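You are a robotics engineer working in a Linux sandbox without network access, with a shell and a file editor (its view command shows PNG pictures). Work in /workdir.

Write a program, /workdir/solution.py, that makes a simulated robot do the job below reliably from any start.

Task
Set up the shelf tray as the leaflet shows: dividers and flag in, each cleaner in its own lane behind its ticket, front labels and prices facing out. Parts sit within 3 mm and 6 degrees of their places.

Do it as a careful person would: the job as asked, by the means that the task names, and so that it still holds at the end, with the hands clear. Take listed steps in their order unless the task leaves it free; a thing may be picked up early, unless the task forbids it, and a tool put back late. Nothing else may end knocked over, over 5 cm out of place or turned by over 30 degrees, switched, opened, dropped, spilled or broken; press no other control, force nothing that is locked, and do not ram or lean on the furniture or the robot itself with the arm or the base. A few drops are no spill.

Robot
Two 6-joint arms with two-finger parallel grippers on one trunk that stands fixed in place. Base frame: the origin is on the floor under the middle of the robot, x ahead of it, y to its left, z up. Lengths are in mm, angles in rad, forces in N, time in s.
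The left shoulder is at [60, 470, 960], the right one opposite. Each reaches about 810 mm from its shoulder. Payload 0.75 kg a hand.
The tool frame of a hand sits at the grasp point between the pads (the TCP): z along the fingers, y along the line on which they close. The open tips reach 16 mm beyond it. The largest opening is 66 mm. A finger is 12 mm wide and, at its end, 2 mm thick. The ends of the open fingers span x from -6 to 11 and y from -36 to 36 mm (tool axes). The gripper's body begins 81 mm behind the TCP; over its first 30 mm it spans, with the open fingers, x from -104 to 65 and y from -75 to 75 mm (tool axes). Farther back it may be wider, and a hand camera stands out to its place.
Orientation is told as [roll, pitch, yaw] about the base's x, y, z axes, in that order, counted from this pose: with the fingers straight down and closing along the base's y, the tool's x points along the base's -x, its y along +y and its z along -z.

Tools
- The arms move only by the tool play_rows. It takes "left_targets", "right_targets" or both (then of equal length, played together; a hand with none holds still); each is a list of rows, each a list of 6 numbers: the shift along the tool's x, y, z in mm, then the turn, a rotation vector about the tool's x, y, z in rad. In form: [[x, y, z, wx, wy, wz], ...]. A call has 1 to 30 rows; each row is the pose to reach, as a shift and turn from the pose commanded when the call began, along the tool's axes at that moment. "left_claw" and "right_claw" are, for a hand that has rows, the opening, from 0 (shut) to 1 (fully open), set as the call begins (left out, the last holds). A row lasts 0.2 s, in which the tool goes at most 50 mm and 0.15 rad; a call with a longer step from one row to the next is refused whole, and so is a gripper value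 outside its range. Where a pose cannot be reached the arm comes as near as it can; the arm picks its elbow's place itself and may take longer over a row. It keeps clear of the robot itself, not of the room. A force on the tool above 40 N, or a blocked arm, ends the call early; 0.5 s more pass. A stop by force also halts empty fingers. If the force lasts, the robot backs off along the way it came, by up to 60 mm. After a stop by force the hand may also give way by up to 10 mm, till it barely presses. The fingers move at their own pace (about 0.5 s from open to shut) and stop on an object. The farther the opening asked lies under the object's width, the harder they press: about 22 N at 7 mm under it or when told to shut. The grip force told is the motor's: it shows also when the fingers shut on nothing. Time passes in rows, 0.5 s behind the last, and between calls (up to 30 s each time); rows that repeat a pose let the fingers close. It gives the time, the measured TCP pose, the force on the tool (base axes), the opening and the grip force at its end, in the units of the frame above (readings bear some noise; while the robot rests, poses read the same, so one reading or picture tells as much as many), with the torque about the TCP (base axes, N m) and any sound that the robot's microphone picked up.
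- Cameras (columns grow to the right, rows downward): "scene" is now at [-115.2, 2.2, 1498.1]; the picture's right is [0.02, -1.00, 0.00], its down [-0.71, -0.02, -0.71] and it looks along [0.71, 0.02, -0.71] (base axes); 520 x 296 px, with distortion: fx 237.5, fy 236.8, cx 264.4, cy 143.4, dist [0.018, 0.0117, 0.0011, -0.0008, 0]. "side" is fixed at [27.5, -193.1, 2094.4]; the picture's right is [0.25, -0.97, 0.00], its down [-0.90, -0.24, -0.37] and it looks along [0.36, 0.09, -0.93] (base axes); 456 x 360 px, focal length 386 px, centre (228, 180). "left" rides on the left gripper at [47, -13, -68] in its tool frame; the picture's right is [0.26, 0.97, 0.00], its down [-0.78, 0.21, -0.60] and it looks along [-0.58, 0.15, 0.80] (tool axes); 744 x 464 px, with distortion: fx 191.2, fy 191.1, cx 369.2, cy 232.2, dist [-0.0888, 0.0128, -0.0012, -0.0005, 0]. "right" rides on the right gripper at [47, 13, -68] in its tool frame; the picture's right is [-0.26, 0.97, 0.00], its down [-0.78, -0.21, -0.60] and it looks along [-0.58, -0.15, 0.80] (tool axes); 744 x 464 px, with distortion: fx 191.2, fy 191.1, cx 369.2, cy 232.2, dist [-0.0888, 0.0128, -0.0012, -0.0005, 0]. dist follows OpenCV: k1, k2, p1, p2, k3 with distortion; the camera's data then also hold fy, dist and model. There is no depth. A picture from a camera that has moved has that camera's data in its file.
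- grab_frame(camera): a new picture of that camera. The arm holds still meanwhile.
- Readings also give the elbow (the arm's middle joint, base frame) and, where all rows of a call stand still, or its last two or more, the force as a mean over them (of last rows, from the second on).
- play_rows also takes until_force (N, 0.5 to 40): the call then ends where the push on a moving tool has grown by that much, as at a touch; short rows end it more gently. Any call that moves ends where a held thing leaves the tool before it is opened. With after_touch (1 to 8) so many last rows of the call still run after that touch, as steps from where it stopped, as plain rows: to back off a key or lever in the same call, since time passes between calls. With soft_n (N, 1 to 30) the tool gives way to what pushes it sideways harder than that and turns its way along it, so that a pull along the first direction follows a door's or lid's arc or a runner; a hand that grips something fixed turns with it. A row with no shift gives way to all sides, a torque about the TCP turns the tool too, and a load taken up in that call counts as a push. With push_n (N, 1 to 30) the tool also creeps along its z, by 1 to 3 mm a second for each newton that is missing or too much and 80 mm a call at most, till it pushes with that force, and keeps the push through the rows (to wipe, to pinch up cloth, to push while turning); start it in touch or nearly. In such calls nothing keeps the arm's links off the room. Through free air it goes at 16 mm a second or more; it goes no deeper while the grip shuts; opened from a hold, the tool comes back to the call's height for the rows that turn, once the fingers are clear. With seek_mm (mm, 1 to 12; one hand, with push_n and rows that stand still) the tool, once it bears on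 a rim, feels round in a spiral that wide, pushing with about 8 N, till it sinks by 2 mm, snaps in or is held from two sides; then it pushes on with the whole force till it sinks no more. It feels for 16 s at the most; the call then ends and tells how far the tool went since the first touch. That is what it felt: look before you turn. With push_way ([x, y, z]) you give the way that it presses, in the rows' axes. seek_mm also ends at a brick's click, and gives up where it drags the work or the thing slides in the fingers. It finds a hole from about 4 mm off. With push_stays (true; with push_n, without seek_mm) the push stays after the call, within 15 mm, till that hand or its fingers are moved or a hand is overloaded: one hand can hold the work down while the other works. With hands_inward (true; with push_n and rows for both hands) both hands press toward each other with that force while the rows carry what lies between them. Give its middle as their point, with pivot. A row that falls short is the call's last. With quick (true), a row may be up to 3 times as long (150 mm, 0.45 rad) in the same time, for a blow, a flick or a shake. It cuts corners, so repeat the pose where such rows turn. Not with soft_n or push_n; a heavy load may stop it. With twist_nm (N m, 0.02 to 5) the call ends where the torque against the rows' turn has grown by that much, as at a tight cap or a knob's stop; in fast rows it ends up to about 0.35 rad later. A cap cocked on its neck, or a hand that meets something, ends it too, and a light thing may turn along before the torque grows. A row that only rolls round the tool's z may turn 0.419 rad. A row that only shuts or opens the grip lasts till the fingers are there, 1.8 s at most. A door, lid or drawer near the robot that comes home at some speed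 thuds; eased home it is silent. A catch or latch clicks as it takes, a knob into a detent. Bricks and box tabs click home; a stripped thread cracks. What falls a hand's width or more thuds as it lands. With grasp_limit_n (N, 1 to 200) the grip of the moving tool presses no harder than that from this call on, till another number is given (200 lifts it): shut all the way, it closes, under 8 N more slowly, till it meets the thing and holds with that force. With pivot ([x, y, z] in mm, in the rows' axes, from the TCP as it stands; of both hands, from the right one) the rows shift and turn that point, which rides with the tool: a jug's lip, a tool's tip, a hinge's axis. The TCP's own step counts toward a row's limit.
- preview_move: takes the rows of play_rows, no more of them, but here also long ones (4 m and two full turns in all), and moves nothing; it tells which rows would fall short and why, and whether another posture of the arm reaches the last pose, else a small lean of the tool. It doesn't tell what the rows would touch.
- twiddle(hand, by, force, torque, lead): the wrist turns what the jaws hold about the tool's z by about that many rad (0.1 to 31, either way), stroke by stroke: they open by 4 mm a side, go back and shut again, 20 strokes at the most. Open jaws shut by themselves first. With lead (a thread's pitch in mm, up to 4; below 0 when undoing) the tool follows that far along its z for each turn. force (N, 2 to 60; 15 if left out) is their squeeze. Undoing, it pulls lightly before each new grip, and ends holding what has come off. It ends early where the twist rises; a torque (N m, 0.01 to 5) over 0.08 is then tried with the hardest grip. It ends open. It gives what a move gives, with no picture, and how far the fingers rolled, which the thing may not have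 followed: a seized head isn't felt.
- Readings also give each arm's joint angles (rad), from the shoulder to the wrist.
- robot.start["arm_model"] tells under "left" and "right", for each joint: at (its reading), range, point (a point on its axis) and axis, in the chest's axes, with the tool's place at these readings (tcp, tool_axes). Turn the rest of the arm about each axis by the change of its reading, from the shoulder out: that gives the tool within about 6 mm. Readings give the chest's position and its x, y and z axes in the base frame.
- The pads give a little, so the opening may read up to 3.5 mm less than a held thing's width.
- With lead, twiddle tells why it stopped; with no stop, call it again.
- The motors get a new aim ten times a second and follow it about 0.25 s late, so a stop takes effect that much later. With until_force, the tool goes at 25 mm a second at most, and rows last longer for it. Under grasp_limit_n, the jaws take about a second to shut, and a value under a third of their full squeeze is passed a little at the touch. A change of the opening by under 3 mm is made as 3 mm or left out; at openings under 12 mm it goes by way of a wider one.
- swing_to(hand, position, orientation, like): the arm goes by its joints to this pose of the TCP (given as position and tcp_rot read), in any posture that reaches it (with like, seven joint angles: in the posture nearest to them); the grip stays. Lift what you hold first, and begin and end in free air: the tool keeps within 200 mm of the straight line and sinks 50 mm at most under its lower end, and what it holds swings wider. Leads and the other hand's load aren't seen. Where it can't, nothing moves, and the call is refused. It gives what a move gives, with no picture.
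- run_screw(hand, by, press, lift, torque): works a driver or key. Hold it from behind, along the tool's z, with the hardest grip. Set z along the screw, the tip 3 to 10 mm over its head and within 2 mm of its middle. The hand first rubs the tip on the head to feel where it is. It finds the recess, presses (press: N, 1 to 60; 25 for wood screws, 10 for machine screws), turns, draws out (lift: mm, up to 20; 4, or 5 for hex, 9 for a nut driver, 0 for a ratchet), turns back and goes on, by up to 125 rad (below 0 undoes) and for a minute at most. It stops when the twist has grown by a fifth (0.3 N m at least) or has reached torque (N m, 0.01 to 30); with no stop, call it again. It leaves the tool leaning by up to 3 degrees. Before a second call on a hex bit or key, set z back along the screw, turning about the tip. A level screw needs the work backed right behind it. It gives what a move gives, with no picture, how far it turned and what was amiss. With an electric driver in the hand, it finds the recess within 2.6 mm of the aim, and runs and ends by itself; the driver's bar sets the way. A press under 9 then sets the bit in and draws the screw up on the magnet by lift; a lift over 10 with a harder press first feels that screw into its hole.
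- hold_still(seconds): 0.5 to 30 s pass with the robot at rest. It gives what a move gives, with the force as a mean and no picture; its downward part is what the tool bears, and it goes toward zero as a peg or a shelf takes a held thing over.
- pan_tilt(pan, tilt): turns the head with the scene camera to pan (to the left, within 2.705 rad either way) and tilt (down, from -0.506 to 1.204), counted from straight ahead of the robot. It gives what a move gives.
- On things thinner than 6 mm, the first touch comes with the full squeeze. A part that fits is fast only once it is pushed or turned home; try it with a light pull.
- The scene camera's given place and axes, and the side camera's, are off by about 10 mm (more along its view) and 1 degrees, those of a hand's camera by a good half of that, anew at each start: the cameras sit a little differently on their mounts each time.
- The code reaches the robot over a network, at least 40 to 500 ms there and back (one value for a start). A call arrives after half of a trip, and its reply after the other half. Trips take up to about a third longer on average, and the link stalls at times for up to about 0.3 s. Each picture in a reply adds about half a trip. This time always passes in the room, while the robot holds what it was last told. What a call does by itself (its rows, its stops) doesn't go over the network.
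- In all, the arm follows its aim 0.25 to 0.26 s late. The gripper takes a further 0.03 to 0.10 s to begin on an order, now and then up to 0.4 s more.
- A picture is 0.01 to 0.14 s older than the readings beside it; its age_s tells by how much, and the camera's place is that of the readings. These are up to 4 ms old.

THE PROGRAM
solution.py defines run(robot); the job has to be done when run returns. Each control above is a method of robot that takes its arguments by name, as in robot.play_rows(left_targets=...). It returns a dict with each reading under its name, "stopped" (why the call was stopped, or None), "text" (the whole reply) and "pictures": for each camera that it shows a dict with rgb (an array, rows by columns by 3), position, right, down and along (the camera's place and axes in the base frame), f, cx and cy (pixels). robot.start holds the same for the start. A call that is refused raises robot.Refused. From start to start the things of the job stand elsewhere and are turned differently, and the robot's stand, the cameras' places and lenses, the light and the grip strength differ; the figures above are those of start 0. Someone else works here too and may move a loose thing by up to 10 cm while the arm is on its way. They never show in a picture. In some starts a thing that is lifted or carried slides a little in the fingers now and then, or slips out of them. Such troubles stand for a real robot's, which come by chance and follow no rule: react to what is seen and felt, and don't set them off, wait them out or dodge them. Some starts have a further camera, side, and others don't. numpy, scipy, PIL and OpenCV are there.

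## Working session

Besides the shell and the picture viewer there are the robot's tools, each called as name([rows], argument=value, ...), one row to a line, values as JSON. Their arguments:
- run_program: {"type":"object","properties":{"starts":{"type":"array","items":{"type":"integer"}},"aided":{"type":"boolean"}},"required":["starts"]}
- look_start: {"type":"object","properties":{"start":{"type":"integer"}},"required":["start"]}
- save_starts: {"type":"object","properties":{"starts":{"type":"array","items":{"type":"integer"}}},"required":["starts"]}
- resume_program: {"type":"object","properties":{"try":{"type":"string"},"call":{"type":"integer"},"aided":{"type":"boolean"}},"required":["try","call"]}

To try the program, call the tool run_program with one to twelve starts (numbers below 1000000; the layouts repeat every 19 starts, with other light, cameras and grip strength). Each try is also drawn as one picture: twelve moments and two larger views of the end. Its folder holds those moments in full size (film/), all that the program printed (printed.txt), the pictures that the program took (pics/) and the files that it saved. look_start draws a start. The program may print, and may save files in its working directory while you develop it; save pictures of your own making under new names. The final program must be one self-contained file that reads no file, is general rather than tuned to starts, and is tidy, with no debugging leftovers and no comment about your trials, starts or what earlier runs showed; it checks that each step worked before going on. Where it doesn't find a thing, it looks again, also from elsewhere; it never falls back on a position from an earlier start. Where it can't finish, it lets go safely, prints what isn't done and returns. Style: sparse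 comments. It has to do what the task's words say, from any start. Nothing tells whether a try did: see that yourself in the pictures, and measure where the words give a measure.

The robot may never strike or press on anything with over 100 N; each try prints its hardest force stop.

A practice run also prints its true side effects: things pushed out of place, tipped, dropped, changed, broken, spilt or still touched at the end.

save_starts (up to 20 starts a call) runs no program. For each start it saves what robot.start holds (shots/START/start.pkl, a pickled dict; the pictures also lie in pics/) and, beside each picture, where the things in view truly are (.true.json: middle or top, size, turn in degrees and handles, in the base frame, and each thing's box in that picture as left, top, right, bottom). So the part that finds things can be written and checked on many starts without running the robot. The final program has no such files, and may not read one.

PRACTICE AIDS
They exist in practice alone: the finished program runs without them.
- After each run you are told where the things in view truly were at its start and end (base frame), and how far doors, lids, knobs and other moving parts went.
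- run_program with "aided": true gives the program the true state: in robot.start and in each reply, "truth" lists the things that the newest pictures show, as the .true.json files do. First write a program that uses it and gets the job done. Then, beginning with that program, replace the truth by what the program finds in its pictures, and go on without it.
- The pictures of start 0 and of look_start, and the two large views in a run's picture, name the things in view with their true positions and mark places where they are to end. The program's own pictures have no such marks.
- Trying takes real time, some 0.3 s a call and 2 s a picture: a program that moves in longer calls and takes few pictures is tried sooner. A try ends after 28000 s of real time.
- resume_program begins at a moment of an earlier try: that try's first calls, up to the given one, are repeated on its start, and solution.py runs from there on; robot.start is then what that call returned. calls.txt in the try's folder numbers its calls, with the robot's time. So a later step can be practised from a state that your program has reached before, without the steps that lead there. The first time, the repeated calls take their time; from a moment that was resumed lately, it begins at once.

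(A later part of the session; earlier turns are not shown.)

View /workdir/runs/002_start1/pics/000_side.png

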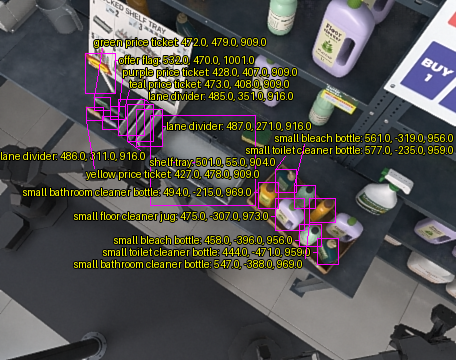

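```bash
cd /workdir; mkdir -p dev; cat > dev/base0.py <<'E'
import numpy as np, pickle
from scipy.spatial.transform import Rotation as Rot
R0=np.diag([-1.,1,-1])
def rpy(r,p,y): return Rot.from_euler('xyz',[r,p,y]).as_matrix()@R0
class Arm:
    def __init__(s,robot,name):
        s.r=robot; s.n=name; s.last=robot.start
        s.p,s.R=s.meas()
    def meas(s):
        return np.array(s.last[s.n+'_position'],float), rpy(*s.last[s.n+'_tcp_rot'])
    def go(s,p,R,claw=None,v=40,w=0.12,hold=1,**kw):
        p=np.array(p,float)
        while True:
            d=s.R.T@(p-s.p); rv=Rot.from_matrix(s.R.T@R).as_rotvec()
            n=max(1,int(np.ceil(max(np.linalg.norm(d)/v,np.linalg.norm(rv)/w))))
            m=min(n,30-hold)
            rows=[list(np.r_[d,rv]*(i+1)/n) for i in range(m)]
            rows+= [rows[-1]]*hold
            a={s.n+'_targets':rows}
            if claw is not None: a[s.n+'_claw']=claw
            s.last=s.r.play_rows(**a,**kw)
            e=np.array(rows[-1])
            s.p=s.p+s.R@e[:3]; s.R=s.R@Rot.from_rotvec(e[3:]).as_matrix()
            pm,Rm=s.meas()
            print(s.n,'cmd',s.p.round(1),'err',(pm-s.p).round(1),np.degrees(Rot.from_matrix(Rm@s.R.T).as_rotvec()).round(2),'F',s.last[s.n+'_wrist_force'],s.last['stopped'],list(s.last.get('pictures',{})))
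            if m==n or s.last['stopped']: break
        return s.last
LOG=[]
def snap(robot,cam,tag):
    r=robot.grab_frame(camera=cam)
    LOG.append((tag,dict(r)))
    pickle.dump(LOG,open('log.pkl','wb'))
    return r
E
cat dev/base0.py - > solution.py <<'E'
def run(robot):
    import os,sys
    print(os.getcwd(),sys.version,os.cpu_count())
    print([m for m in dir(robot) if not m.startswith('__')])
    L=Arm(robot,'left'); Rr=Arm(robot,'right')
    L.go([300,54,1150],rpy(0,0,0))
    print(L.last['text']); print(L.last.keys())
    L.go([470,0,1060],rpy(0,0,0)); r=snap(robot,'left','tray'); print(r['text']); print(r.keys())
    L.go([470,0,1000],rpy(0,0,0)); snap(robot,'left','tray2')
    L.go([430,0,960],rpy(0,0.0,0)); snap(robot,'left','tray3')
    L.go([500,0,960],rpy(0,0.0,0)); snap(robot,'left','tray4')
    L.go([470,0,960],rpy(0,0.3,0)); snap(robot,'left','tray5')
    L.go([450,60,1060],rpy(0,0,0))
    L.go([430,260,1030],rpy(0,0,0)); snap(robot,'left','div')
    L.go([400,390,1030],rpy(0,0,0)); snap(robot,'left','tick')
    L.go([400,330,1150],rpy(0,-0.3,0)); snap(robot,'left','leaf0')
    L.go([540,300,1120],rpy(0,-0.7,0)); snap(robot,'left','leaf1')
    L.go([400,330,1200],rpy(0,0,0))
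    L.go([300,600,1200],rpy(0,0,0))
    snap(robot,'scene','scene')
    Rr.go([300,-600,1200],rpy(0,0,0))
    Rr.go([400,-400,1180],rpy(0,0,0)); snap(robot,'right','box')
    Rr.go([480,-400,1160],rpy(0,0,0)); snap(robot,'right','box2')
E
```

```text
(no output)
```

run_program(starts=[0], aided=true)

```text
start 0: the program ran to its end; ended at 34 s after 28 calls; force stops 0; side effects: none; picture: runs/003_start0/film.png
truly, at the start (base frame, mm): shelf tray middle [494.0, -1.0, 904.0], turned -87.0 degrees; lane divider middle [490.0, 298.0, 916.0], turned -90.0 degrees; lane divider middle [490.0, 258.0, 916.0], turned -90.0 degrees; lane divider middle [490.0, 218.0, 916.0], turned -90.0 degrees; teal price ticket middle [481.0, 355.0, 909.0], turned -90.0 degrees; yellow price ticket middle [436.0, 426.0, 909.0], turned -90.0 degrees; purple price ticket middle [436.0, 355.0, 909.0], turned -90.0 degrees; green price ticket middle [481.0, 426.0, 909.0], turned -90.0 degrees; offer flag middle [541.0, 416.0, 1001.0], turned -90.0 degrees; small bathroom cleaner bottle middle [450.0, -276.0, 969.0], turned -76.0 degrees; small floor cleaner jug middle [464.0, -369.0, 973.0], turned -87.0 degrees; small bleach bottle middle [476.0, -459.0, 956.0], turned -12.0 degrees; small toilet cleaner bottle middle [488.0, -534.0, 959.0], turned -106.0 degrees; small toilet cleaner bottle middle [536.0, -268.0, 959.0], turned 90.0 degrees; small bleach bottle middle [548.0, -352.0, 956.0], turned -122.0 degrees; small bathroom cleaner bottle middle [558.0, -422.0, 969.0], turned -2.0 degrees
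truly, at the end (base frame, mm): shelf tray middle [494.0, -1.0, 904.0], turned -87.0 degrees; lane divider middle [490.0, 298.0, 916.0], turned -90.0 degrees; lane divider middle [490.0, 258.0, 916.0], turned -90.0 degrees; lane divider middle [490.0, 218.0, 916.0], turned -90.0 degrees; teal price ticket middle [481.0, 355.0, 909.0], turned -90.0 degrees; yellow price ticket middle [436.0, 426.0, 909.0], turned -90.0 degrees; purple price ticket middle [436.0, 355.0, 909.0], turned -90.0 degrees; green price ticket middle [481.0, 426.0, 909.0], turned -90.0 degrees; offer flag middle [541.0, 416.0, 1001.0], turned -90.0 degrees; small bathroom cleaner bottle middle [450.0, -276.0, 969.0], turned -76.0 degrees; small floor cleaner jug middle [464.0, -369.0, 973.0], turned -87.0 degrees; small bleach bottle middle [476.0, -459.0, 956.0], turned -12.0 degrees; small toilet cleaner bottle middle [488.0, -534.0, 959.0], turned -106.0 degrees; small toilet cleaner bottle middle [536.0, -268.0, 959.0], turned 90.0 degrees; small bleach bottle middle [548.0, -352.0, 956.0], turned -122.0 degrees; small bathroom cleaner bottle middle [558.0, -422.0, 969.0], turned -2.0 degrees
ight_moment: [-0.09, -0.01, -0.04]
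right_finger_gap: 65.9
right_gripper_force: 0.0
right_joint angles: [-0.939, -0.253, 0.0, 1.557, -0.002, 1.859, -0.937]
right_elbow: [49.9, -455.9, 1265.1]
left joints allow a turn about the tool's z of: [4.014, -1.92]
chest position: [-0.1, -0.1, 959.9]
chest axes: [[1.0, 0.0, 0.0], [0.0, 1.0, 0.0], [0.0, 0.0, 1.0]]
head pan, tilt: [0.024, 0.787]
dict_keys(['stopped', 'text', 'time_s', 'left_position', 'left_tcp_rot', 'left_wrist_force', 'left_moment', 'left_finger_gap', 'left_gripper_force', 'left_joint angles', 'left_elbow', 'left hand out of reach, approached as far as the arm can', 'right_position', 'right_tcp_rot', 'right_wrist_force', 'right_moment', 'right_finger_gap', 'right_gripper_force', 'right_joint angles', 'right_elbow', "left joints allow a turn about the tool's z of", 'chest position', 'chest axes', 'head pan, tilt', 'truth', 'pictures'])
left cmd [ 470.    0. 1060.] err [-169.6   55.    69.2] [0.11 0.23 0.11] F [-3.2, 4.4, -0.7] None []
taken
dict_keys(['stopped', 'text', 'taken', 'truth', 'pictures'])
left cmd [ 470.    0. 1000.] err [-167.4   51.6   59.4] [ 0.8   0.69 -0.  ] F [6.8, -12.3, 4.6] None []
left cmd [430.   0. 960.] err [-168.2   53.1   60.9] [ 0.8   0.57 -0.29] F [4.0, -10.9, 2.4] None []
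left cmd [500.  -0. 960.] err [-168.4   56.4   68.4] [-0.11  0.11  0.29] F [-5.2, 8.4, -2.5] None []
left cmd [470.   0. 960.] err [-168.6   55.1   68.6] [ 0.22 -0.11 -0.24] F [-4.1, 5.3, -1.3] None []
left cmd [ 450.   60. 1060.] err [-165.8   53.    60.7] [ 0.63  0.57 -0.23] F [6.0, -8.7, 3.6] None []
left cmd [ 430.  260. 1030.] err [-169.7   54.9   67.3] [-0.29  0.29 -0.11] F [4.1, -3.7, 3.2] None []
left cmd [ 400.  390. 1030.] err [-168.4   56.3   67.9] [-0.8  -0.11 -0.12] F [2.8, 0.0, 1.9] None []
left cmd [ 400.  330. 1150.] err [-170.6   58.    65.8] [-0.71  0.17 -0.1 ] F [-0.1, 2.5, -5.3] None []
left cmd [ 540.  300. 1120.] err [-170.9   56.    70. ] [-0.83 -0.   -0.19] F [-0.3, -0.8, 3.8] None []
left cmd [ 400.  330. 1200.] err [-152.9   54.8   56.8] [-0.8  -4.7  -0.03] F [-3.2, 1.4, -6.2] None []
left cmd [ 300.  600. 1200.] err [ -71.  -159.6   53.6] [-0.86 -4.81 -0.04] F [3.0, -0.9, 4.8] None []
right cmd [ 300. -600. 1200.] err [-1.   1.  -0.6] [ 0.11  0.17 -0.11] F [-4.1, 2.2, -5.1] None []
right cmd [ 400. -400. 1180.] err [-0.3  1.  -2.1] [-0.57  0.4   0.23] F [-6.2, -0.7, -4.2] None []
right cmd [ 480. -400. 1160.] err [-0.4  2.6 -2.6] [-0.57  0.52  0.12] F [-9.8, -1.2, -6.3] None []
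```

```bash
cd /workdir; ls -R runs/003_start0 | head -60; head -50 runs/003_start0/printed.txt; cat runs/003_start0/calls.txt | cut -c1-200 | head
```

```text
runs/003_start0:
calls.txt
film
film.png
log.pkl
pics
printed.txt
solution.py

runs/003_start0/film:
00_0s.png
01_7s.png
02_7s.png
03_13s.png
04_18s.png
05_18s.png
06_25s.png
07_25s.png
08_27s.png
09_34s.png
10_34s.png
11_34s.png

runs/003_start0/pics:
000_left.json
000_left.png
000_right.json
000_right.png
000_scene.json
000_scene.png
000_side.json
000_side.png
003_left.json
003_left.png
005_left.json
005_left.png
008_left.json
008_left.png
010_left.json
010_left.png
012_left.json
012_left.png
016_left.json
016_left.png
018_left.json
018_left.png
021_left.json
021_left.png
023_left.json
023_left.png
027_scene.json
027_scene.png
030_right.json
030_right.png
033_right.json
033_right.png
/workdir/runs/003_start0 3.13.15 (main, Aug  5 2026, 12:25:43) [GCC 15.3.0] 2
['Refused', '_answer', '_n', 'start']
left cmd [ 300.   54. 1150.] err [ -5.2  -0.6 -20.3] [ 0.29  0.29 -0.12] F [2.9, -2.6, 1.6] None []
time_s: 1.5
left_position: [294.8, 53.4, 1129.7]
left_tcp_rot: [0.005, 0.005, -0.002]
left_wrist_force: [2.9, -2.6, 1.6]
left_moment: [0.13, 0.08, 0.02]
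left_finger_gap: 65.9
left_gripper_force: 0.1
left_joint angles: [1.056, 0.688, 0.0, 0.26, 0.003, 2.203, 1.056]
left_elbow: [176.1, 263.9, 1154.1]
left hand out of reach, approached as far as the arm can: row 2 (row 2: joint 5 at its end (1 is at the shoulder); short by 19.0 mm and 0.0 rad)
right_position: [218.0, -686.3, 1144.6]
right_tcp_rot: [0.016, 0.014, -0.002]
right_wrist_force: [-1.4, 2.1, -1.7]
right_moment: [-0.09, -0.01, -0.04]
right_finger_gap: 65.9
right_gripper_force: 0.0
right_joint angles: [-0.939, -0.253, 0.0, 1.557, -0.002, 1.859, -0.937]
right_elbow: [49.9, -455.9, 1265.1]
left joints allow a turn about the tool's z of: [4.014, -1.92]
chest position: [-0.1, -0.1, 959.9]
chest axes: [[1.0, 0.0, 0.0], [0.0, 1.0, 0.0], [0.0, 0.0, 1.0]]
head pan, tilt: [0.024, 0.787]
dict_keys(['stopped', 'text', 'time_s', 'left_position', 'left_tcp_rot', 'left_wrist_force', 'left_moment', 'left_finger_gap', 'left_gripper_force', 'left_joint angles', 'left_elbow', 'left hand out of reach, approached as far as the arm can', 'right_position', 'right_tcp_rot', 'right_wrist_force', 'right_moment', 'right_finger_gap', 'right_gripper_force', 'right_joint angles', 'right_elbow', "left joints allow a turn about the tool's z of", 'chest position', 'chest axes', 'head pan, tilt', 'truth', 'pictures'])
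left cmd [ 470.    0. 1060.] err [-169.6   55.    69.2] [0.11 0.23 0.11] F [-3.2, 4.4, -0.7] None []
taken
dict_keys(['stopped', 'text', 'taken', 'truth', 'pictures'])
left cmd [ 470.    0. 1000.] err [-167.4   51.6   59.4] [ 0.8   0.69 -0.  ] F [6.8, -12.3, 4.6] None []
left cmd [430.   0. 960.] err [-168.2   53.1   60.9] [ 0.8   0.57 -0.29] F [4.0, -10.9, 2.4] None []
left cmd [500.  -0. 960.] err [-168.4   56.4   68.4] [-0.11  0.11  0.29] F [-5.2, 8.4, -2.5] None []
left cmd [470.   0. 960.] err [-168.6   55.1   68.6] [ 0.22 -0.11 -0.24] F [-4.1, 5.3, -1.3] None []
left cmd [ 450.   60. 1060.] err [-165.8   53.    60.7] [ 0.63  0.57 -0.23] F [6.0, -8.7, 3.6] None []
left cmd [ 430.  260. 1030.] err [-169.7   54.9   67.3] [-0.29  0.29 -0.11] F [4.1, -3.7, 3.2] None []
left cmd [ 400.  390. 1030.] err [-168.4   56.3   67.9] [-0.8  -0.11 -0.12] F [2.8, 0.0, 1.9] None []
left cmd [ 400.  330. 1150.] err [-170.6   58.    65.8] [-0.71  0.17 -0.1 ] F [-0.1, 2.5, -5.3] None []
left cmd [ 540.  300. 1120.] err [-170.9   56.    70. ] [-0.83 -0.   -0.19] F [-0.3, -0.8, 3.8] None []
left cmd [ 400.  330. 1200.] err [-152.9   54.8   56.8] [-0.8  -4.7  -0.03] F [-3.2, 1.4, -6.2] None []
left cmd [ 300.  600. 1200.] err [ -71.  -159.6   53.6] [-0.86 -4.81 -0.04] F [3.0, -0.9, 4.8] None []
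right cmd [ 300. -600. 1200.] err [-1.   1.  -0.6] [ 0.11  0.17 -0.11] F [-4.1, 2.2, -5.1] None []
right cmd [ 400. -400. 1180.] err [-0.3  1.  -2.1] [-0.57  0.4   0.23] F [-6.2, -0.7, -4.2] None []
right cmd [ 480. -400. 1160.] err [-0.4  2.6 -2.6] [-0.57  0.52  0.12] F [-9.8, -1.2, -6.3] None []
1 1.5 s play_rows
2 2.5 s play_rows
3 2.9 s grab_frame
4 4.7 s play_rows
5 5.0 s grab_frame
6 6.6 s play_rows
7 7.0 s grab_frame
8 8.7 s play_rows
9 9.1 s grab_frame
10 10.9 s play_rows
```

View /workdir/runs/003_start0/film.png

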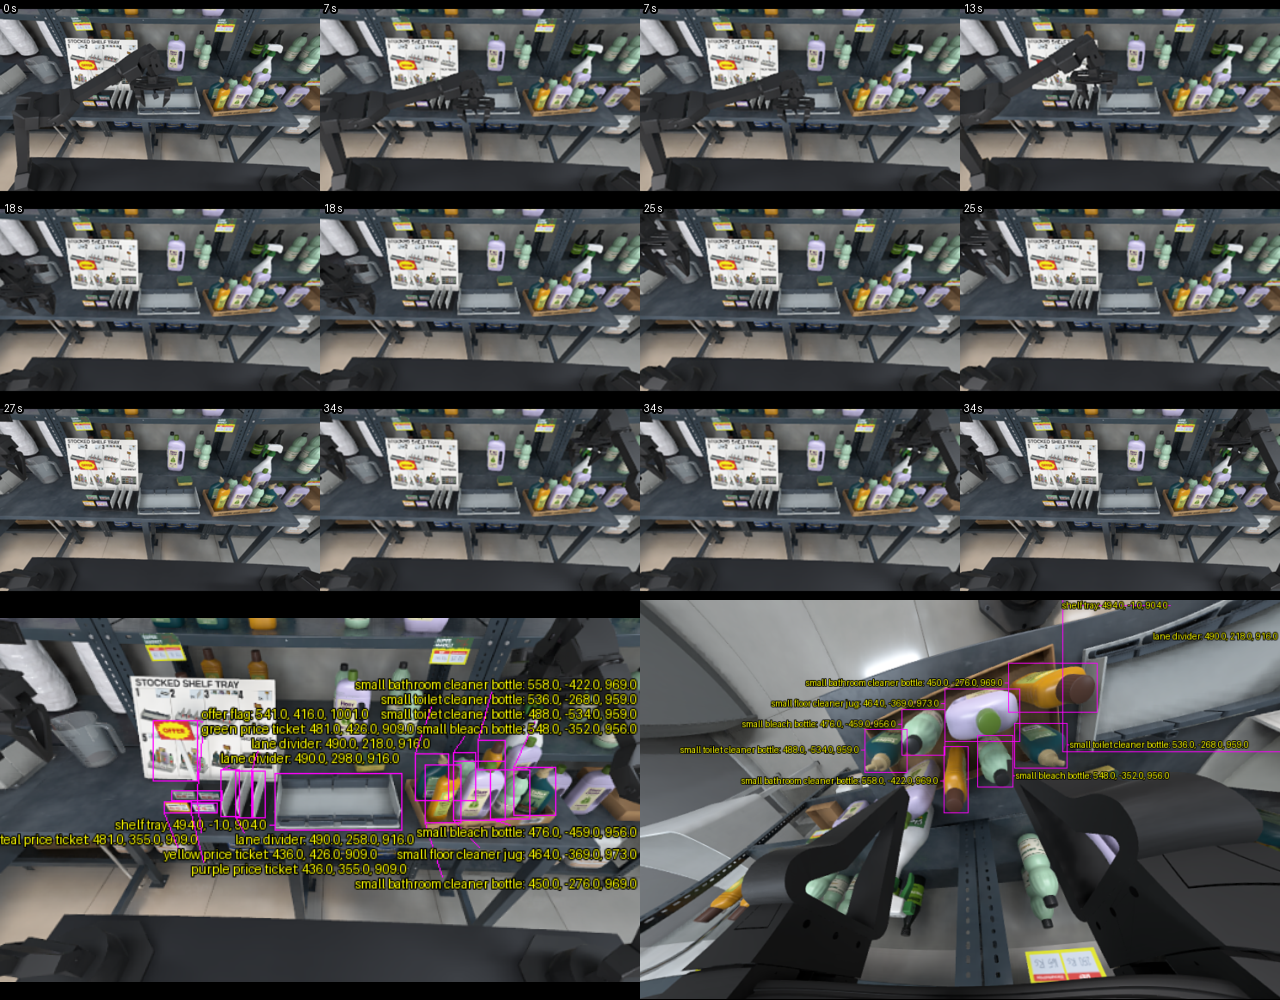

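```bash
cd /workdir; cat > dev/kin0.py <<'E'
import numpy as np, pickle
from scipy.spatial.transform import Rotation as Rot
R0=np.diag([-1.,1,-1])
def rpy(r,p,y): return Rot.from_euler('xyz',[r,p,y]).as_matrix()@R0
def Rz(a): c,s=np.cos(a),np.sin(a); return np.array([[c,-s,0],[s,c,0],[0,0,1.]])
def Ry(a): c,s=np.cos(a),np.sin(a); return np.array([[c,0,s],[0,1.,0],[-s,0,c]])
def Rx(a): c,s=np.cos(a),np.sin(a); return np.array([[1.,0,0],[0,c,-s],[0,s,c]])
SH={'left':np.array([60,470,960.]),'right':np.array([60,-470,960.])}
SG={'left':-1,'right':1}
LO=np.array([-3.054,-1.815,0.035,-3.054,-1.8326,-3.054]); HI=np.array([3.054,1.2217,3.1067,3.054,2.199,3.054])
LT=199.8
def fk(side,q):
    s=SG[side]
    A=Rz(s*q[0])@Ry(q[1]); e=SH[side]+A@[60,0,300]
    B=A@Ry(q[2]); w=e+B@[0,0,300]
    C=B@Rz(s*q[3])@Ry(q[4])@Rz(s*q[5])
    return w+C@[0,0,LT],C,e,w
def ik(side,p,R,flip=False):
    s=SG[side]
    w=p-R[:,2]*LT-SH[side]
    yaw=np.arctan2(w[1],w[0]); r=np.hypot(w[0],w[1]); d=np.hypot(r,w[2]); a=np.hypot(60,300); off=np.arctan2(60,300)
    c=(d*d-a*a-300**2)/(2*a*300)
    if abs(c)>1: return None
    b=np.arccos(c)
    up=np.arctan2(r,w[2])-np.arctan2(300*np.sin(b),a+300*np.cos(b))
    q1,q2=up-off,b+off
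    M=(Rz(yaw)@Ry(q1+q2)).T@R
    t=np.arccos(np.clip(M[2,2],-1,1)); u=np.arctan2(M[1,2],M[0,2]); v=np.arctan2(M[2,1],-M[2,0])
    if flip: t=-t; u=u-np.pi*np.sign(u); v=v-np.pi*np.sign(v)
    return np.array([s*yaw,q1,q2,s*u,t,s*v])
E
cat > tmp/t.py <<'E'
import sys; sys.path.insert(0,'dev')
from kin0 import *
np.set_printoptions(precision=3,suppress=True)
for i in range(0,19,4):
    s=pickle.load(open(f'shots/{i}/start.pkl','rb'))
    for side in ('left','right'):
        m=s['arm_model'][side]; q=np.delete(m['at'],2)
        p,R,e,w=fk(side,q)
        print(side,p-np.array(m['tcp'])-[0,0,960],np.degrees(Rot.from_matrix(R@np.array(m['tool_axes'])).as_rotvec()),ik(side,p,R)-q, p-s[side+'_position'])
    print(m['axis'][4],m['axis'][6])
print(s['arm_model']['left']['axis'])
E
python3 tmp/t.py
```

```text
left [ 0.211 -0.394 -0.315] [-0.002  0.039 -0.038] [ 0.  0. -0. -0.  0.  0.] [ 0.411 -0.294 -0.415]
right [ 0.174 -0.378  0.025] [0.003 0.051 0.044] [ 0. -0.  0. -0.  0. -0.] [ 0.074 -0.178  0.125]
[0.5701, -0.7782, 0.2634] [-0.0148, 0.0163, -0.9998]
left [ 0.15  -0.374 -0.195] [-0.003  0.047 -0.049] [ 0.  0. -0. -0.  0.  0.] [ 0.05  -0.274 -0.095]
right [ 0.207 -0.325 -0.086] [0.001 0.05  0.053] [ 0. -0.  0. -0.  0.  0.] [ 0.307 -0.225  0.014]
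[0.6706, -0.7368, 0.0864] [-0.0222, 0.0196, -0.9996]
left [ 0.191 -0.364 -0.088] [ 0.005  0.047 -0.04 ] [-0.  0. -0.  0.  0.  0.] [ 0.091 -0.464 -0.188]
right [ 0.209 -0.315 -0.036] [-0.004  0.042  0.04 ] [-0.  0. -0.  0.  0. -0.] [ 0.209 -0.215 -0.036]
[0.7511, -0.6531, 0.0965] [-0.021, 0.0185, -0.9996]
left [ 0.155 -0.362 -0.164] [-0.007  0.046 -0.041] [ 0. -0.  0. -0.  0.  0.] [ 0.155 -0.362 -0.064]
right [ 0.264  0.347 -0.088] [0.001 0.04  0.039] [ 0.  0.  0. -0.  0.  0.] [ 0.164  0.447 -0.088]
[0.6267, 0.7362, 0.2554] [-0.0101, -0.0115, -0.9999]
left [ 0.162 -0.352 -0.2  ] [ 0.002  0.045 -0.04 ] [-0.  0. -0.  0.  0. -0.] [ 0.062 -0.352 -0.2  ]
right [ 0.154  0.424 -0.172] [-0.007  0.049  0.051] [-0. -0.  0. -0.  0. -0.] [ 0.154  0.424 -0.372]
[0.4827, 0.8309, 0.2769] [-0.0081, -0.0125, -0.9999]
[[0.0, 0.0, -1.0], [0.8717, 0.4901, 0.0], [0.0, 0.0, 0.0], [0.8717, 0.4901, 0.0], [-0.4772, 0.8487, -0.228], [0.8716, 0.4903, 0.0008], [0.0067, -0.0136, 0.9999]]
```

```bash
cd /workdir; sed -i 's/\[60,0,300\]/[59.55,0,300]/; s/np.hypot(60,300)/np.hypot(59.55,300)/; s/np.arctan2(60,300)/np.arctan2(59.55,300)/' dev/kin0.py; python3 tmp/t.py | head -4
cat > dev/base0.py <<'E'
def pose(az,tilt,roll=0):
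    """tool leaning by tilt (deg) from straight down towards azimuth az; roll about its z"""
    return Rz(np.radians(az))@Ry(-np.radians(tilt))@R0@Rz(np.radians(roll))
LOG=[]
class Arm:
    def __init__(s,robot,name):
        s.r=robot; s.n=name; s.last=robot.start
        s.p,s.R=s.meas(); s.q=ik(name,s.p,s.R)
    def meas(s):
        return np.array(s.last[s.n+'_position'],float), rpy(*s.last[s.n+'_tcp_rot'])
    def go(s,p,R,claw=None,v=35,w=0.12,hold=1,lin=False,**kw):
        p=np.array(p,float); q=ik(s.n,p,R)
        assert q is not None and (q>LO).all() and (q<HI).all(),(p,q)
        n=1
        while True:
            if lin:
                rv=Rot.from_matrix(s.R.T@R).as_rotvec()
                P=[(s.p+(p-s.p)*i/n,s.R@Rot.from_rotvec(rv*i/n).as_matrix()) for i in range(n+1)]
            else: P=[fk(s.n,s.q+(q-s.q)*i/n)[:2] for i in range(n+1)]
            if all(np.linalg.norm(a[0]-b[0])<v and Rot.from_matrix(a[1].T@b[1]).magnitude()<w for a,b in zip(P,P[1:])): break
            n+=1
        P=P[1:]+[P[-1]]*hold
        while P:
            part,P=P[:22],P[22:]
            rows=[list(np.r_[s.R.T@(a-s.p),Rot.from_matrix(s.R.T@B).as_rotvec()]) for a,B in part]
            a={s.n+'_targets':rows}
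            if claw is not None: a[s.n+'_claw']=claw
            s.last=s.r.play_rows(**a,**kw)
            s.p,s.R=part[-1]; s.q=ik(s.n,s.p,s.R)
            pm,Rm=s.meas()
            print(s.n,'cmd',s.p.round(1),'err',(pm-s.p).round(1),np.degrees(np.delete(s.last[s.n+'_joint angles'],2)-s.q).round(2),'F',s.last[s.n+'_wrist_force'],s.last['stopped'],[(k,v) for k,v in s.last.items() if 'reach' in k])
            if s.last['stopped']: break
        return s.last
    def snap(s,tag,cam=None):
        r=s.r.grab_frame(camera=cam or s.n)
        LOG.append((tag,dict(r),dict(s.last)))
        pickle.dump(LOG,open('log.pkl','wb'))
        return r
E
cat > tmp/run1.py <<'E'
def run(robot):
    L=Arm(robot,'left'); Rr=Arm(robot,'right')
    L.go([400,100,1100],pose(-45,30))
    L.snap('a')
    L.go([400,100,1100],pose(-45,30,-90))
    L.go([470,20,1080],pose(-45,50,-170)); L.snap('tray top')
    L.go([500,20,1030],pose(-45,50,-170)); L.snap('tray top2')
    L.go([480,60,1000],pose(-45,40,-170)); L.snap('tray top3'); L.snap('side','side');L.snap('scene','scene')
    L.go([560,20,1000],pose(-45,55,-170)); L.snap('tray top4')
    L.go([450,250,1050],pose(-25,30,-170)); L.snap('div')
    L.go([440,380,1030],pose(-10,35,-170)); L.snap('tick')
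    L.go([440,330,1130],pose(-10,60,-170)); L.snap('leaf0')
    L.go([520,290,1130],pose(-10,90,-170)); L.snap('leaf1')
    L.go([570,290,1090],pose(-10,90,-170)); L.snap('leaf2')
    L.go([400,330,1170],pose(-10,60,-170))
    L.go([400,330,1170],pose(-10,50,0))
    L.go([570,300,1120],pose(0,55,0)); L.snap('leaf3')
    L.go([570,290,1030],pose(0,55,0)); L.snap('leaf4')
    L.go([400,330,1170],pose(-10,50,0))
    L.go([300,600,1200],pose(20,30,0))
    L.snap('scene','scene');L.snap('side','side')
    Rr.go([300,-600,1200],rpy(0,0,0))
    Rr.go([400,-400,1180],pose(10,20,90))
    Rr.go([480,-400,1170],pose(10,40,170)); Rr.snap('box')
    Rr.go([480,-400,1120],pose(10,40,170)); Rr.snap('box2')
    Rr.go([450,-200,1170],pose(40,40,170))
    Rr.go([470,-50,1050],pose(45,45,170));Rr.snap('tray r')
    Rr.go([450,-50,980],pose(45,45,170));Rr.snap('tray r2')
E
cat dev/kin0.py dev/base0.py tmp/run1.py > solution.py
cat > tmp/dry.py <<'E'
import sys,pickle,numpy as np
sys.path.insert(0,'.')
import solution as S
class Fake:
    start=pickle.load(open(f'shots/{sys.argv[1] if len(sys.argv)>1 else 0}/start.pkl','rb'))
    def play_rows(s,**k): return s.start
    def grab_frame(s,**k): return {}
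    def __getattr__(s,n): return lambda **k: s.start
import os; os.chdir('tmp')
import io,contextlib
with contextlib.redirect_stdout(io.StringIO()): S.run(Fake())
print('ok')
E
python3 tmp/dry.py
```

```text
left [ 0.021 -0.042 -0.108] [-0.002  0.039 -0.038] [ 0.  0. -0. -0.  0.  0.] [ 0.221  0.058 -0.208]
right [-0.083 -0.027 -0.088] [0.003 0.051 0.044] [-0.  0.  0. -0. -0. -0.] [-0.183  0.173  0.012]
[0.5701, -0.7782, 0.2634] [-0.0148, 0.0163, -0.9998]
left [-0.048 -0.015 -0.009] [-0.003  0.047 -0.049] [ 0.  0. -0. -0.  0.  0.] [-0.148  0.085  0.091]Traceback (most recent call last):
  File "/workdir/tmp/dry.py", line 11, in <module>
    with contextlib.redirect_stdout(io.StringIO()): S.run(Fake())
                                                    ~~~~~^^^^^^^^
  File "/workdir/solution.py", line 74, in run
    L.go([470,20,1080],pose(-45,50,-170)); L.snap('tray top')
    ~~~~^^^^^^^^^^^^^^^^^^^^^^^^^^^^^^^^^
  File "/workdir/solution.py", line 43, in go
    assert q is not None and (q>LO).all() and (q<HI).all(),(p,q)
           ^^^^^^^^^^^^^^^^^^^^^^^^^^^^^^^^^^^^^^^^^^^^^^^
AssertionError: (array([ 470.,   20., 1080.]), array([ 0.84747387,  0.3403683 ,  1.27871592, -0.07837097,  0.65227561,
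        3.06932007]))
```

```bash
cd /workdir; sed -i 's/-170)/-160)/g; s/,170)/,160)/g' tmp/run1.py; cat dev/kin0.py dev/base0.py tmp/run1.py > solution.py; python3 tmp/dry.py; python3 - <<'E'
import sys; sys.path.insert(0,'/workdir')
from solution import *
np.set_printoptions(precision=2,suppress=True)
print(ik('left',np.array([400,100,1100.]),pose(-45,30,-90)),ik('right',np.array([400,-400,1180.]),pose(10,20,90)),ik('right',np.array([480,-400,1180.]),pose(10,40,160)))
E
```

```text
ok
[ 0.84  0.15  1.34 -0.03  1.13  1.63] [ 0.21 -0.21  1.43 -0.01  1.57  1.6 ] [ 0.16 -0.18  1.52  0.01  1.1   2.78]
```

run_program(starts=[0], aided=true)

```text
start 0: the program ran to its end; ended at 86 s after 47 calls; force stops 0; side effects: none; picture: runs/004_start0/film.png
truly, at the start (base frame, mm): shelf tray middle [494.0, -1.0, 904.0], turned -87.0 degrees; lane divider middle [490.0, 298.0, 916.0], turned -90.0 degrees; lane divider middle [490.0, 258.0, 916.0], turned -90.0 degrees; lane divider middle [490.0, 218.0, 916.0], turned -90.0 degrees; teal price ticket middle [481.0, 355.0, 909.0], turned -90.0 degrees; yellow price ticket middle [436.0, 426.0, 909.0], turned -90.0 degrees; purple price ticket middle [436.0, 355.0, 909.0], turned -90.0 degrees; green price ticket middle [481.0, 426.0, 909.0], turned -90.0 degrees; offer flag middle [541.0, 416.0, 1001.0], turned -90.0 degrees; small bathroom cleaner bottle middle [450.0, -276.0, 969.0], turned -76.0 degrees; small floor cleaner jug middle [464.0, -369.0, 973.0], turned -87.0 degrees; small bleach bottle middle [476.0, -459.0, 956.0], turned -12.0 degrees; small toilet cleaner bottle middle [488.0, -534.0, 959.0], turned -106.0 degrees; small toilet cleaner bottle middle [536.0, -268.0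, 959.0], turned 90.0 degrees; small bleach bottle middle [548.0, -352.0, 956.0], turned -122.0 degrees; small bathroom cleaner bottle middle [558.0, -422.0, 969.0], turned -2.0 degrees
truly, at the end (base frame, mm): shelf tray middle [494.0, -1.0, 904.0], turned -87.0 degrees; lane divider middle [491.0, 298.0, 916.0], turned -90.0 degrees; lane divider middle [490.0, 258.0, 916.0], turned -90.0 degrees; lane divider middle [490.0, 218.0, 916.0], turned -90.0 degrees; teal price ticket middle [481.0, 355.0, 909.0], turned -90.0 degrees; yellow price ticket middle [436.0, 426.0, 909.0], turned -90.0 degrees; purple price ticket middle [436.0, 355.0, 909.0], turned -90.0 degrees; green price ticket middle [481.0, 426.0, 909.0], turned -90.0 degrees; offer flag middle [541.0, 416.0, 1001.0], turned -90.0 degrees; small bathroom cleaner bottle middle [450.0, -276.0, 969.0], turned -76.0 degrees; small floor cleaner jug middle [464.0, -369.0, 973.0], turned -87.0 degrees; small bleach bottle middle [476.0, -459.0, 956.0], turned -12.0 degrees; small toilet cleaner bottle middle [488.0, -534.0, 959.0], turned -106.0 degrees; small toilet cleaner bottle middle [536.0, -268.0, 959.0], turned 90.0 degrees; small bleach bottle middle [548.0, -352.0, 956.0], turned -122.0 degrees; small bathroom cleaner bottle middle [558.0, -422.0, 969.0], turned -2.0 degrees
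 [ 0.   -0.25  0.51  0.63  0.28 -0.13] F [-5.1, 3.8, 0.7] None []
left cmd [ 450.  250. 1050.] err [ 1.2 -1.6 -5.6] [-0.27  0.59  0.23  1.05 -0.71 -0.6 ] F [6.3, -4.7, 0.8] None []
left cmd [ 440.  380. 1030.] err [-1.2 -0.7 -4.5] [-0.49  0.25  0.3   1.79 -0.12 -1.23] F [6.7, -2.1, 1.3] None []
left cmd [ 444.7  363.7 1068.1] err [ 0.1  1.2 -5.6] [-0.67  0.54  0.19  1.7  -0.08 -0.83] F [5.8, -0.7, 1.0] None []
left cmd [ 443.1  340.8 1111.4] err [ 1.5  2.  -4.7] [-0.9   0.37  0.15  1.9  -0.38 -1.47] F [5.8, -1.7, 1.2] None []
left cmd [ 440.  330. 1130.] err [ 1.3  2.  -4.7] [-0.47  0.32  0.33  0.62 -0.21  0.43] F [4.1, -2.1, 1.5] None []
left cmd [ 520.  290. 1130.] err [-0.6  3.4  3. ] [-0.48 -0.51  0.09 -0.62 -0.51  1.43] F [0.4, 0.0, 3.6] None []
left cmd [ 570.  290. 1090.] err [-2.2  1.2 -3.1] [-0.08 -0.36  0.68 -0.29 -0.35  1.11] F [-5.2, 1.3, 1.0] None []
left cmd [ 400.  330. 1170.] err [ 0.7  2.4 -5.3] [-0.87 -0.03  0.76  1.05 -0.72 -0.67] F [2.1, -0.9, -1.8] None []
left cmd [ 400.9  331.1 1170. ] err [-2.3  2.2 -2.6] [-0.76 -0.62  0.76  1.56 -0.47 -1.51] F [-2.6, 1.6, -3.0] None []
left cmd [ 400.  330. 1170.] err [-2.2  2.9 -2.4] [-0.74 -0.61  0.82  1.29 -0.34 -1.12] F [-3.9, 1.8, -3.5] None []
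left cmd [ 570.  300. 1120.] err [-4.2  2.  -2.9] [-0.36 -0.65  0.97  1.67 -0.18 -1.27] F [-5.7, 2.3, -1.6] None []
left cmd [ 570.  290. 1030.] err [-0.1  1.5  2.3] [-0.25 -0.35 -0.12  1.31  0.   -0.85] F [1.0, -0.2, 3.0] None []
left cmd [ 400.  330. 1170.] err [ 2.1  1.1 -0.8] [-0.85  0.36 -0.27  1.17 -0.16 -0.61] F [4.0, -3.1, 3.2] None []
left cmd [ 300.  600. 1200.] err [ 0.4  3.9 -9.8] [-2.15  0.82  0.99  2.1   0.19 -1.7 ] F [1.6, 0.0, -4.2] None []
right cmd [ 300. -600. 1200.] err [-0.9  1.  -0.3] [ 0.25 -0.22  0.23 -0.11  0.07  0.14] F [-3.7, 0.7, -5.6] None []
right cmd [ 400. -400. 1180.] err [ 2.8  0.8 -5.5] [ 0.34  0.85 -0.   -0.51  0.14 -0.24] F [6.7, 1.8, 5.2] None []
right cmd [ 480. -400. 1170.] err [-1.5  2.2  0.1] [ 0.68 -0.03 -0.08 -0.85  0.42  0.09] F [-0.3, -0.1, 2.3] None []
right cmd [ 480. -400. 1120.] err [ 1.2  2.5 -8. ] [ 0.68  0.99 -0.12 -0.92  0.41  0.21] F [6.2, 1.3, 1.7] None []
right cmd [ 450. -200. 1170.] err [-0.8 -0.8 -7.3] [ 0.27  0.02  0.88 -0.86 -0.12  0.16] F [-4.6, -4.0, -4.5] None []
right cmd [ 470.  -50. 1050.] err [ 0.3 -2.3 -8.6] [ 0.1   0.42  0.53 -1.08  0.18  0.22] F [-2.6, -1.8, 1.1] None []
right cmd [450. -50. 980.] err [ 1.3 -3.8 -5.4] [-0.09  0.29  0.37 -1.42  0.25  0.57] F [1.0, -0.2, 3.1] None []
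```

```bash
cd /workdir; cat > dev/show.py <<'E'
import pickle,sys,numpy as np,cv2
def sheet(ims,path,cols=2,scale=1):
    h=max(i.shape[0] for i in ims); w=max(i.shape[1] for i in ims)
    rows=(len(ims)+cols-1)//cols
    W=np.zeros((rows*h,cols*w,3),np.uint8)
    for k,i in enumerate(ims): W[(k//cols)*h:(k//cols)*h+i.shape[0],(k%cols)*w:(k%cols)*w+i.shape[1]]=i
    if scale!=1: W=cv2.resize(W,None,fx=scale,fy=scale,interpolation=cv2.INTER_CUBIC if scale>1 else cv2.INTER_AREA)
    cv2.imwrite(path,W[:,:,::-1])
def load(path):
    out=[]
    for tag,r,last in pickle.load(open(path,'rb')):
        (cam,p),=r['pictures'].items()
        out.append((tag,cam,p,last,r.get('truth')))
    return out
E
python3 - <<'E'
import sys; sys.path.insert(0,'dev')
from show import *
L=load('runs/004_start0/log.pkl')
for i,l in enumerate(L): print(i,l[0],l[1])
sheet([L[i][2]['rgb'] for i in (1,2,3,6,7,8)],'tmp/a.png')
sheet([L[i][2]['rgb'] for i in (9,10,11,12,13,16)],'tmp/b.png')
E
```

```text
0 a left
1 tray top left
2 tray top2 left
3 tray top3 left
4 side side
5 scene scene
6 tray top4 left
7 div left
8 tick left
9 leaf0 left
10 leaf1 left
11 leaf2 left
12 leaf3 left
13 leaf4 left
14 scene scene
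15 side side
16 box right
17 box2 right
18 tray r right
19 tray r2 right
```

View /workdir/tmp/a.png

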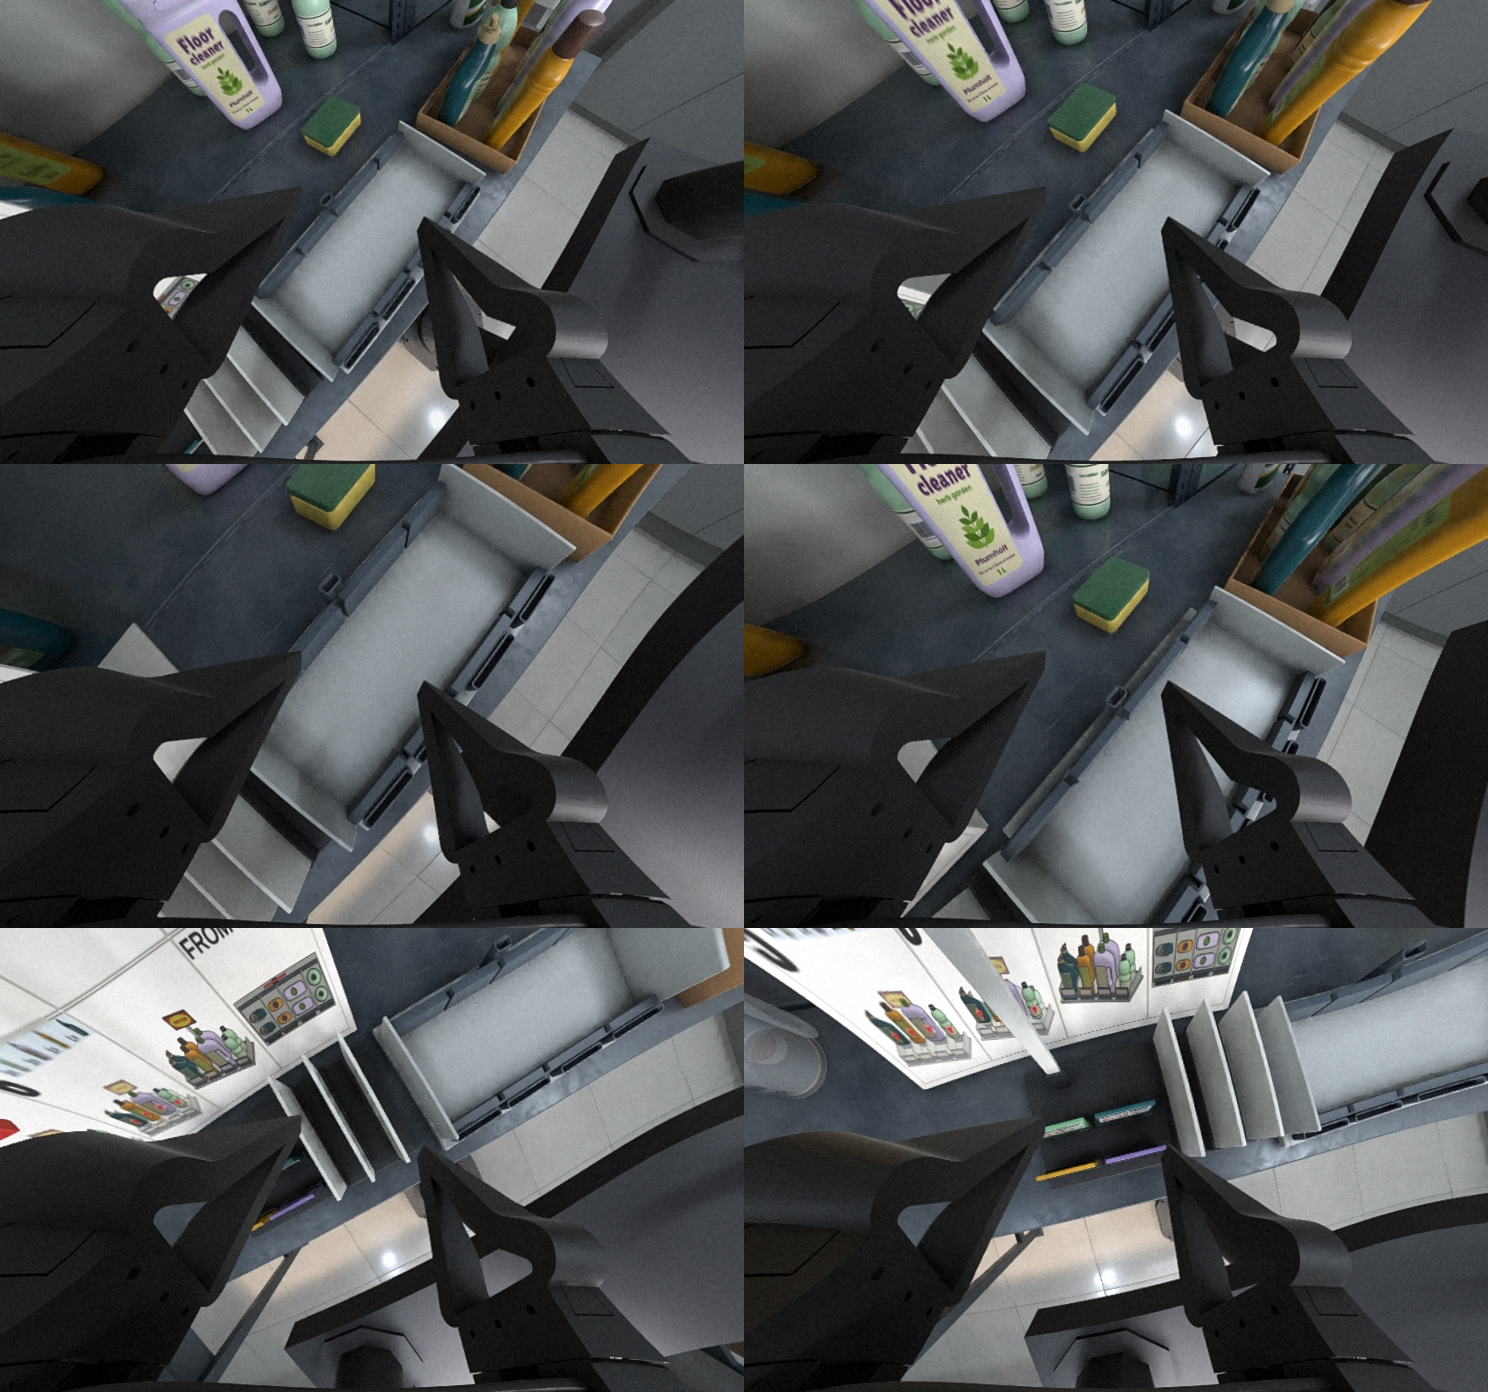

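View /workdir/tmp/b.png

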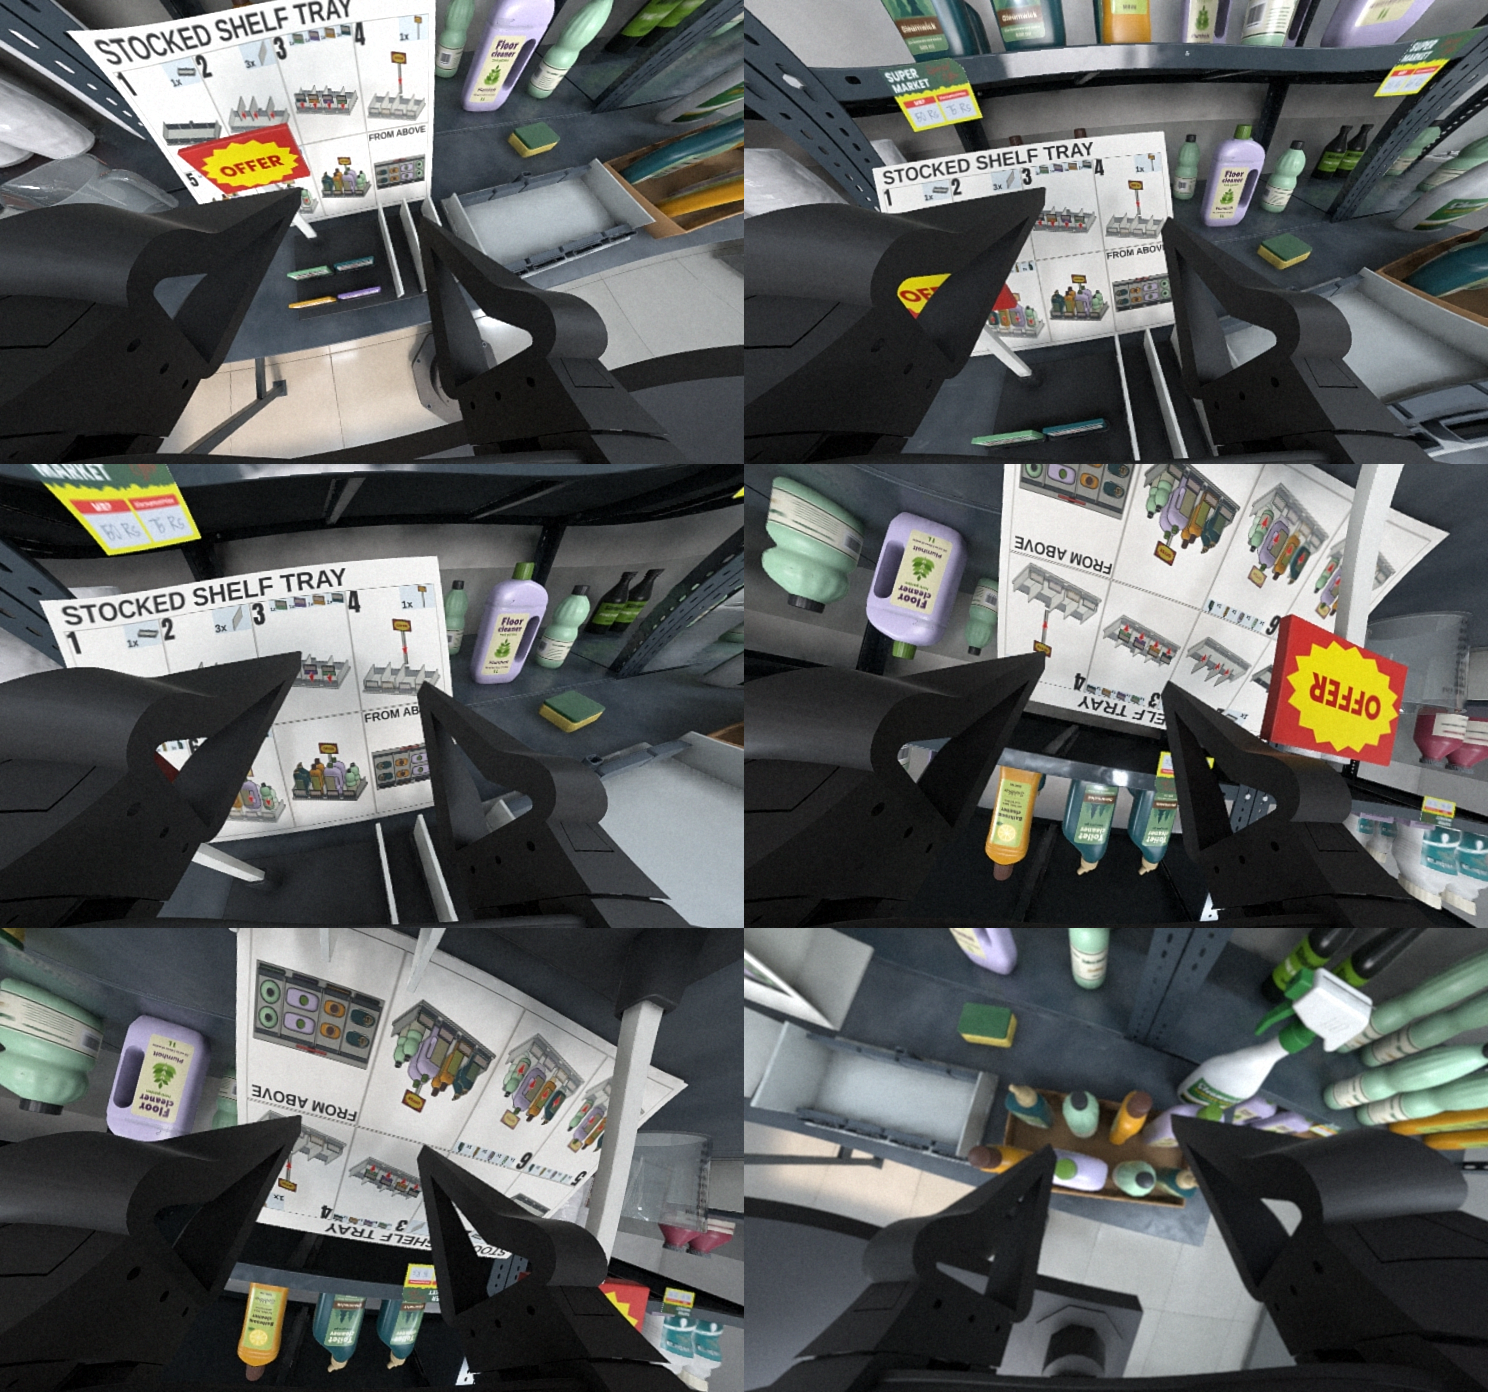

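```bash
cd /workdir; python3 - <<'E'
import sys; sys.path.insert(0,'dev')
from show import *
L=load('runs/004_start0/log.pkl')
def crop(i,x0,y0,x1,y1,s,rot=False):
    im=L[i][2]['rgb'][y0:y1,x0:x1]
    if rot: im=im[::-1,::-1]
    return cv2.resize(np.ascontiguousarray(im),None,fx=s,fy=s,interpolation=cv2.INTER_CUBIC)
sheet([crop(13,230,10,640,320,3.6,True)],'tmp/a.png',1)
def gam(im): return (255*(im/255.)**0.6).astype(np.uint8)
sheet([gam(crop(3,240,0,600,400,3.4))],'tmp/b.png',1)
E
```

```text
(no output)
```

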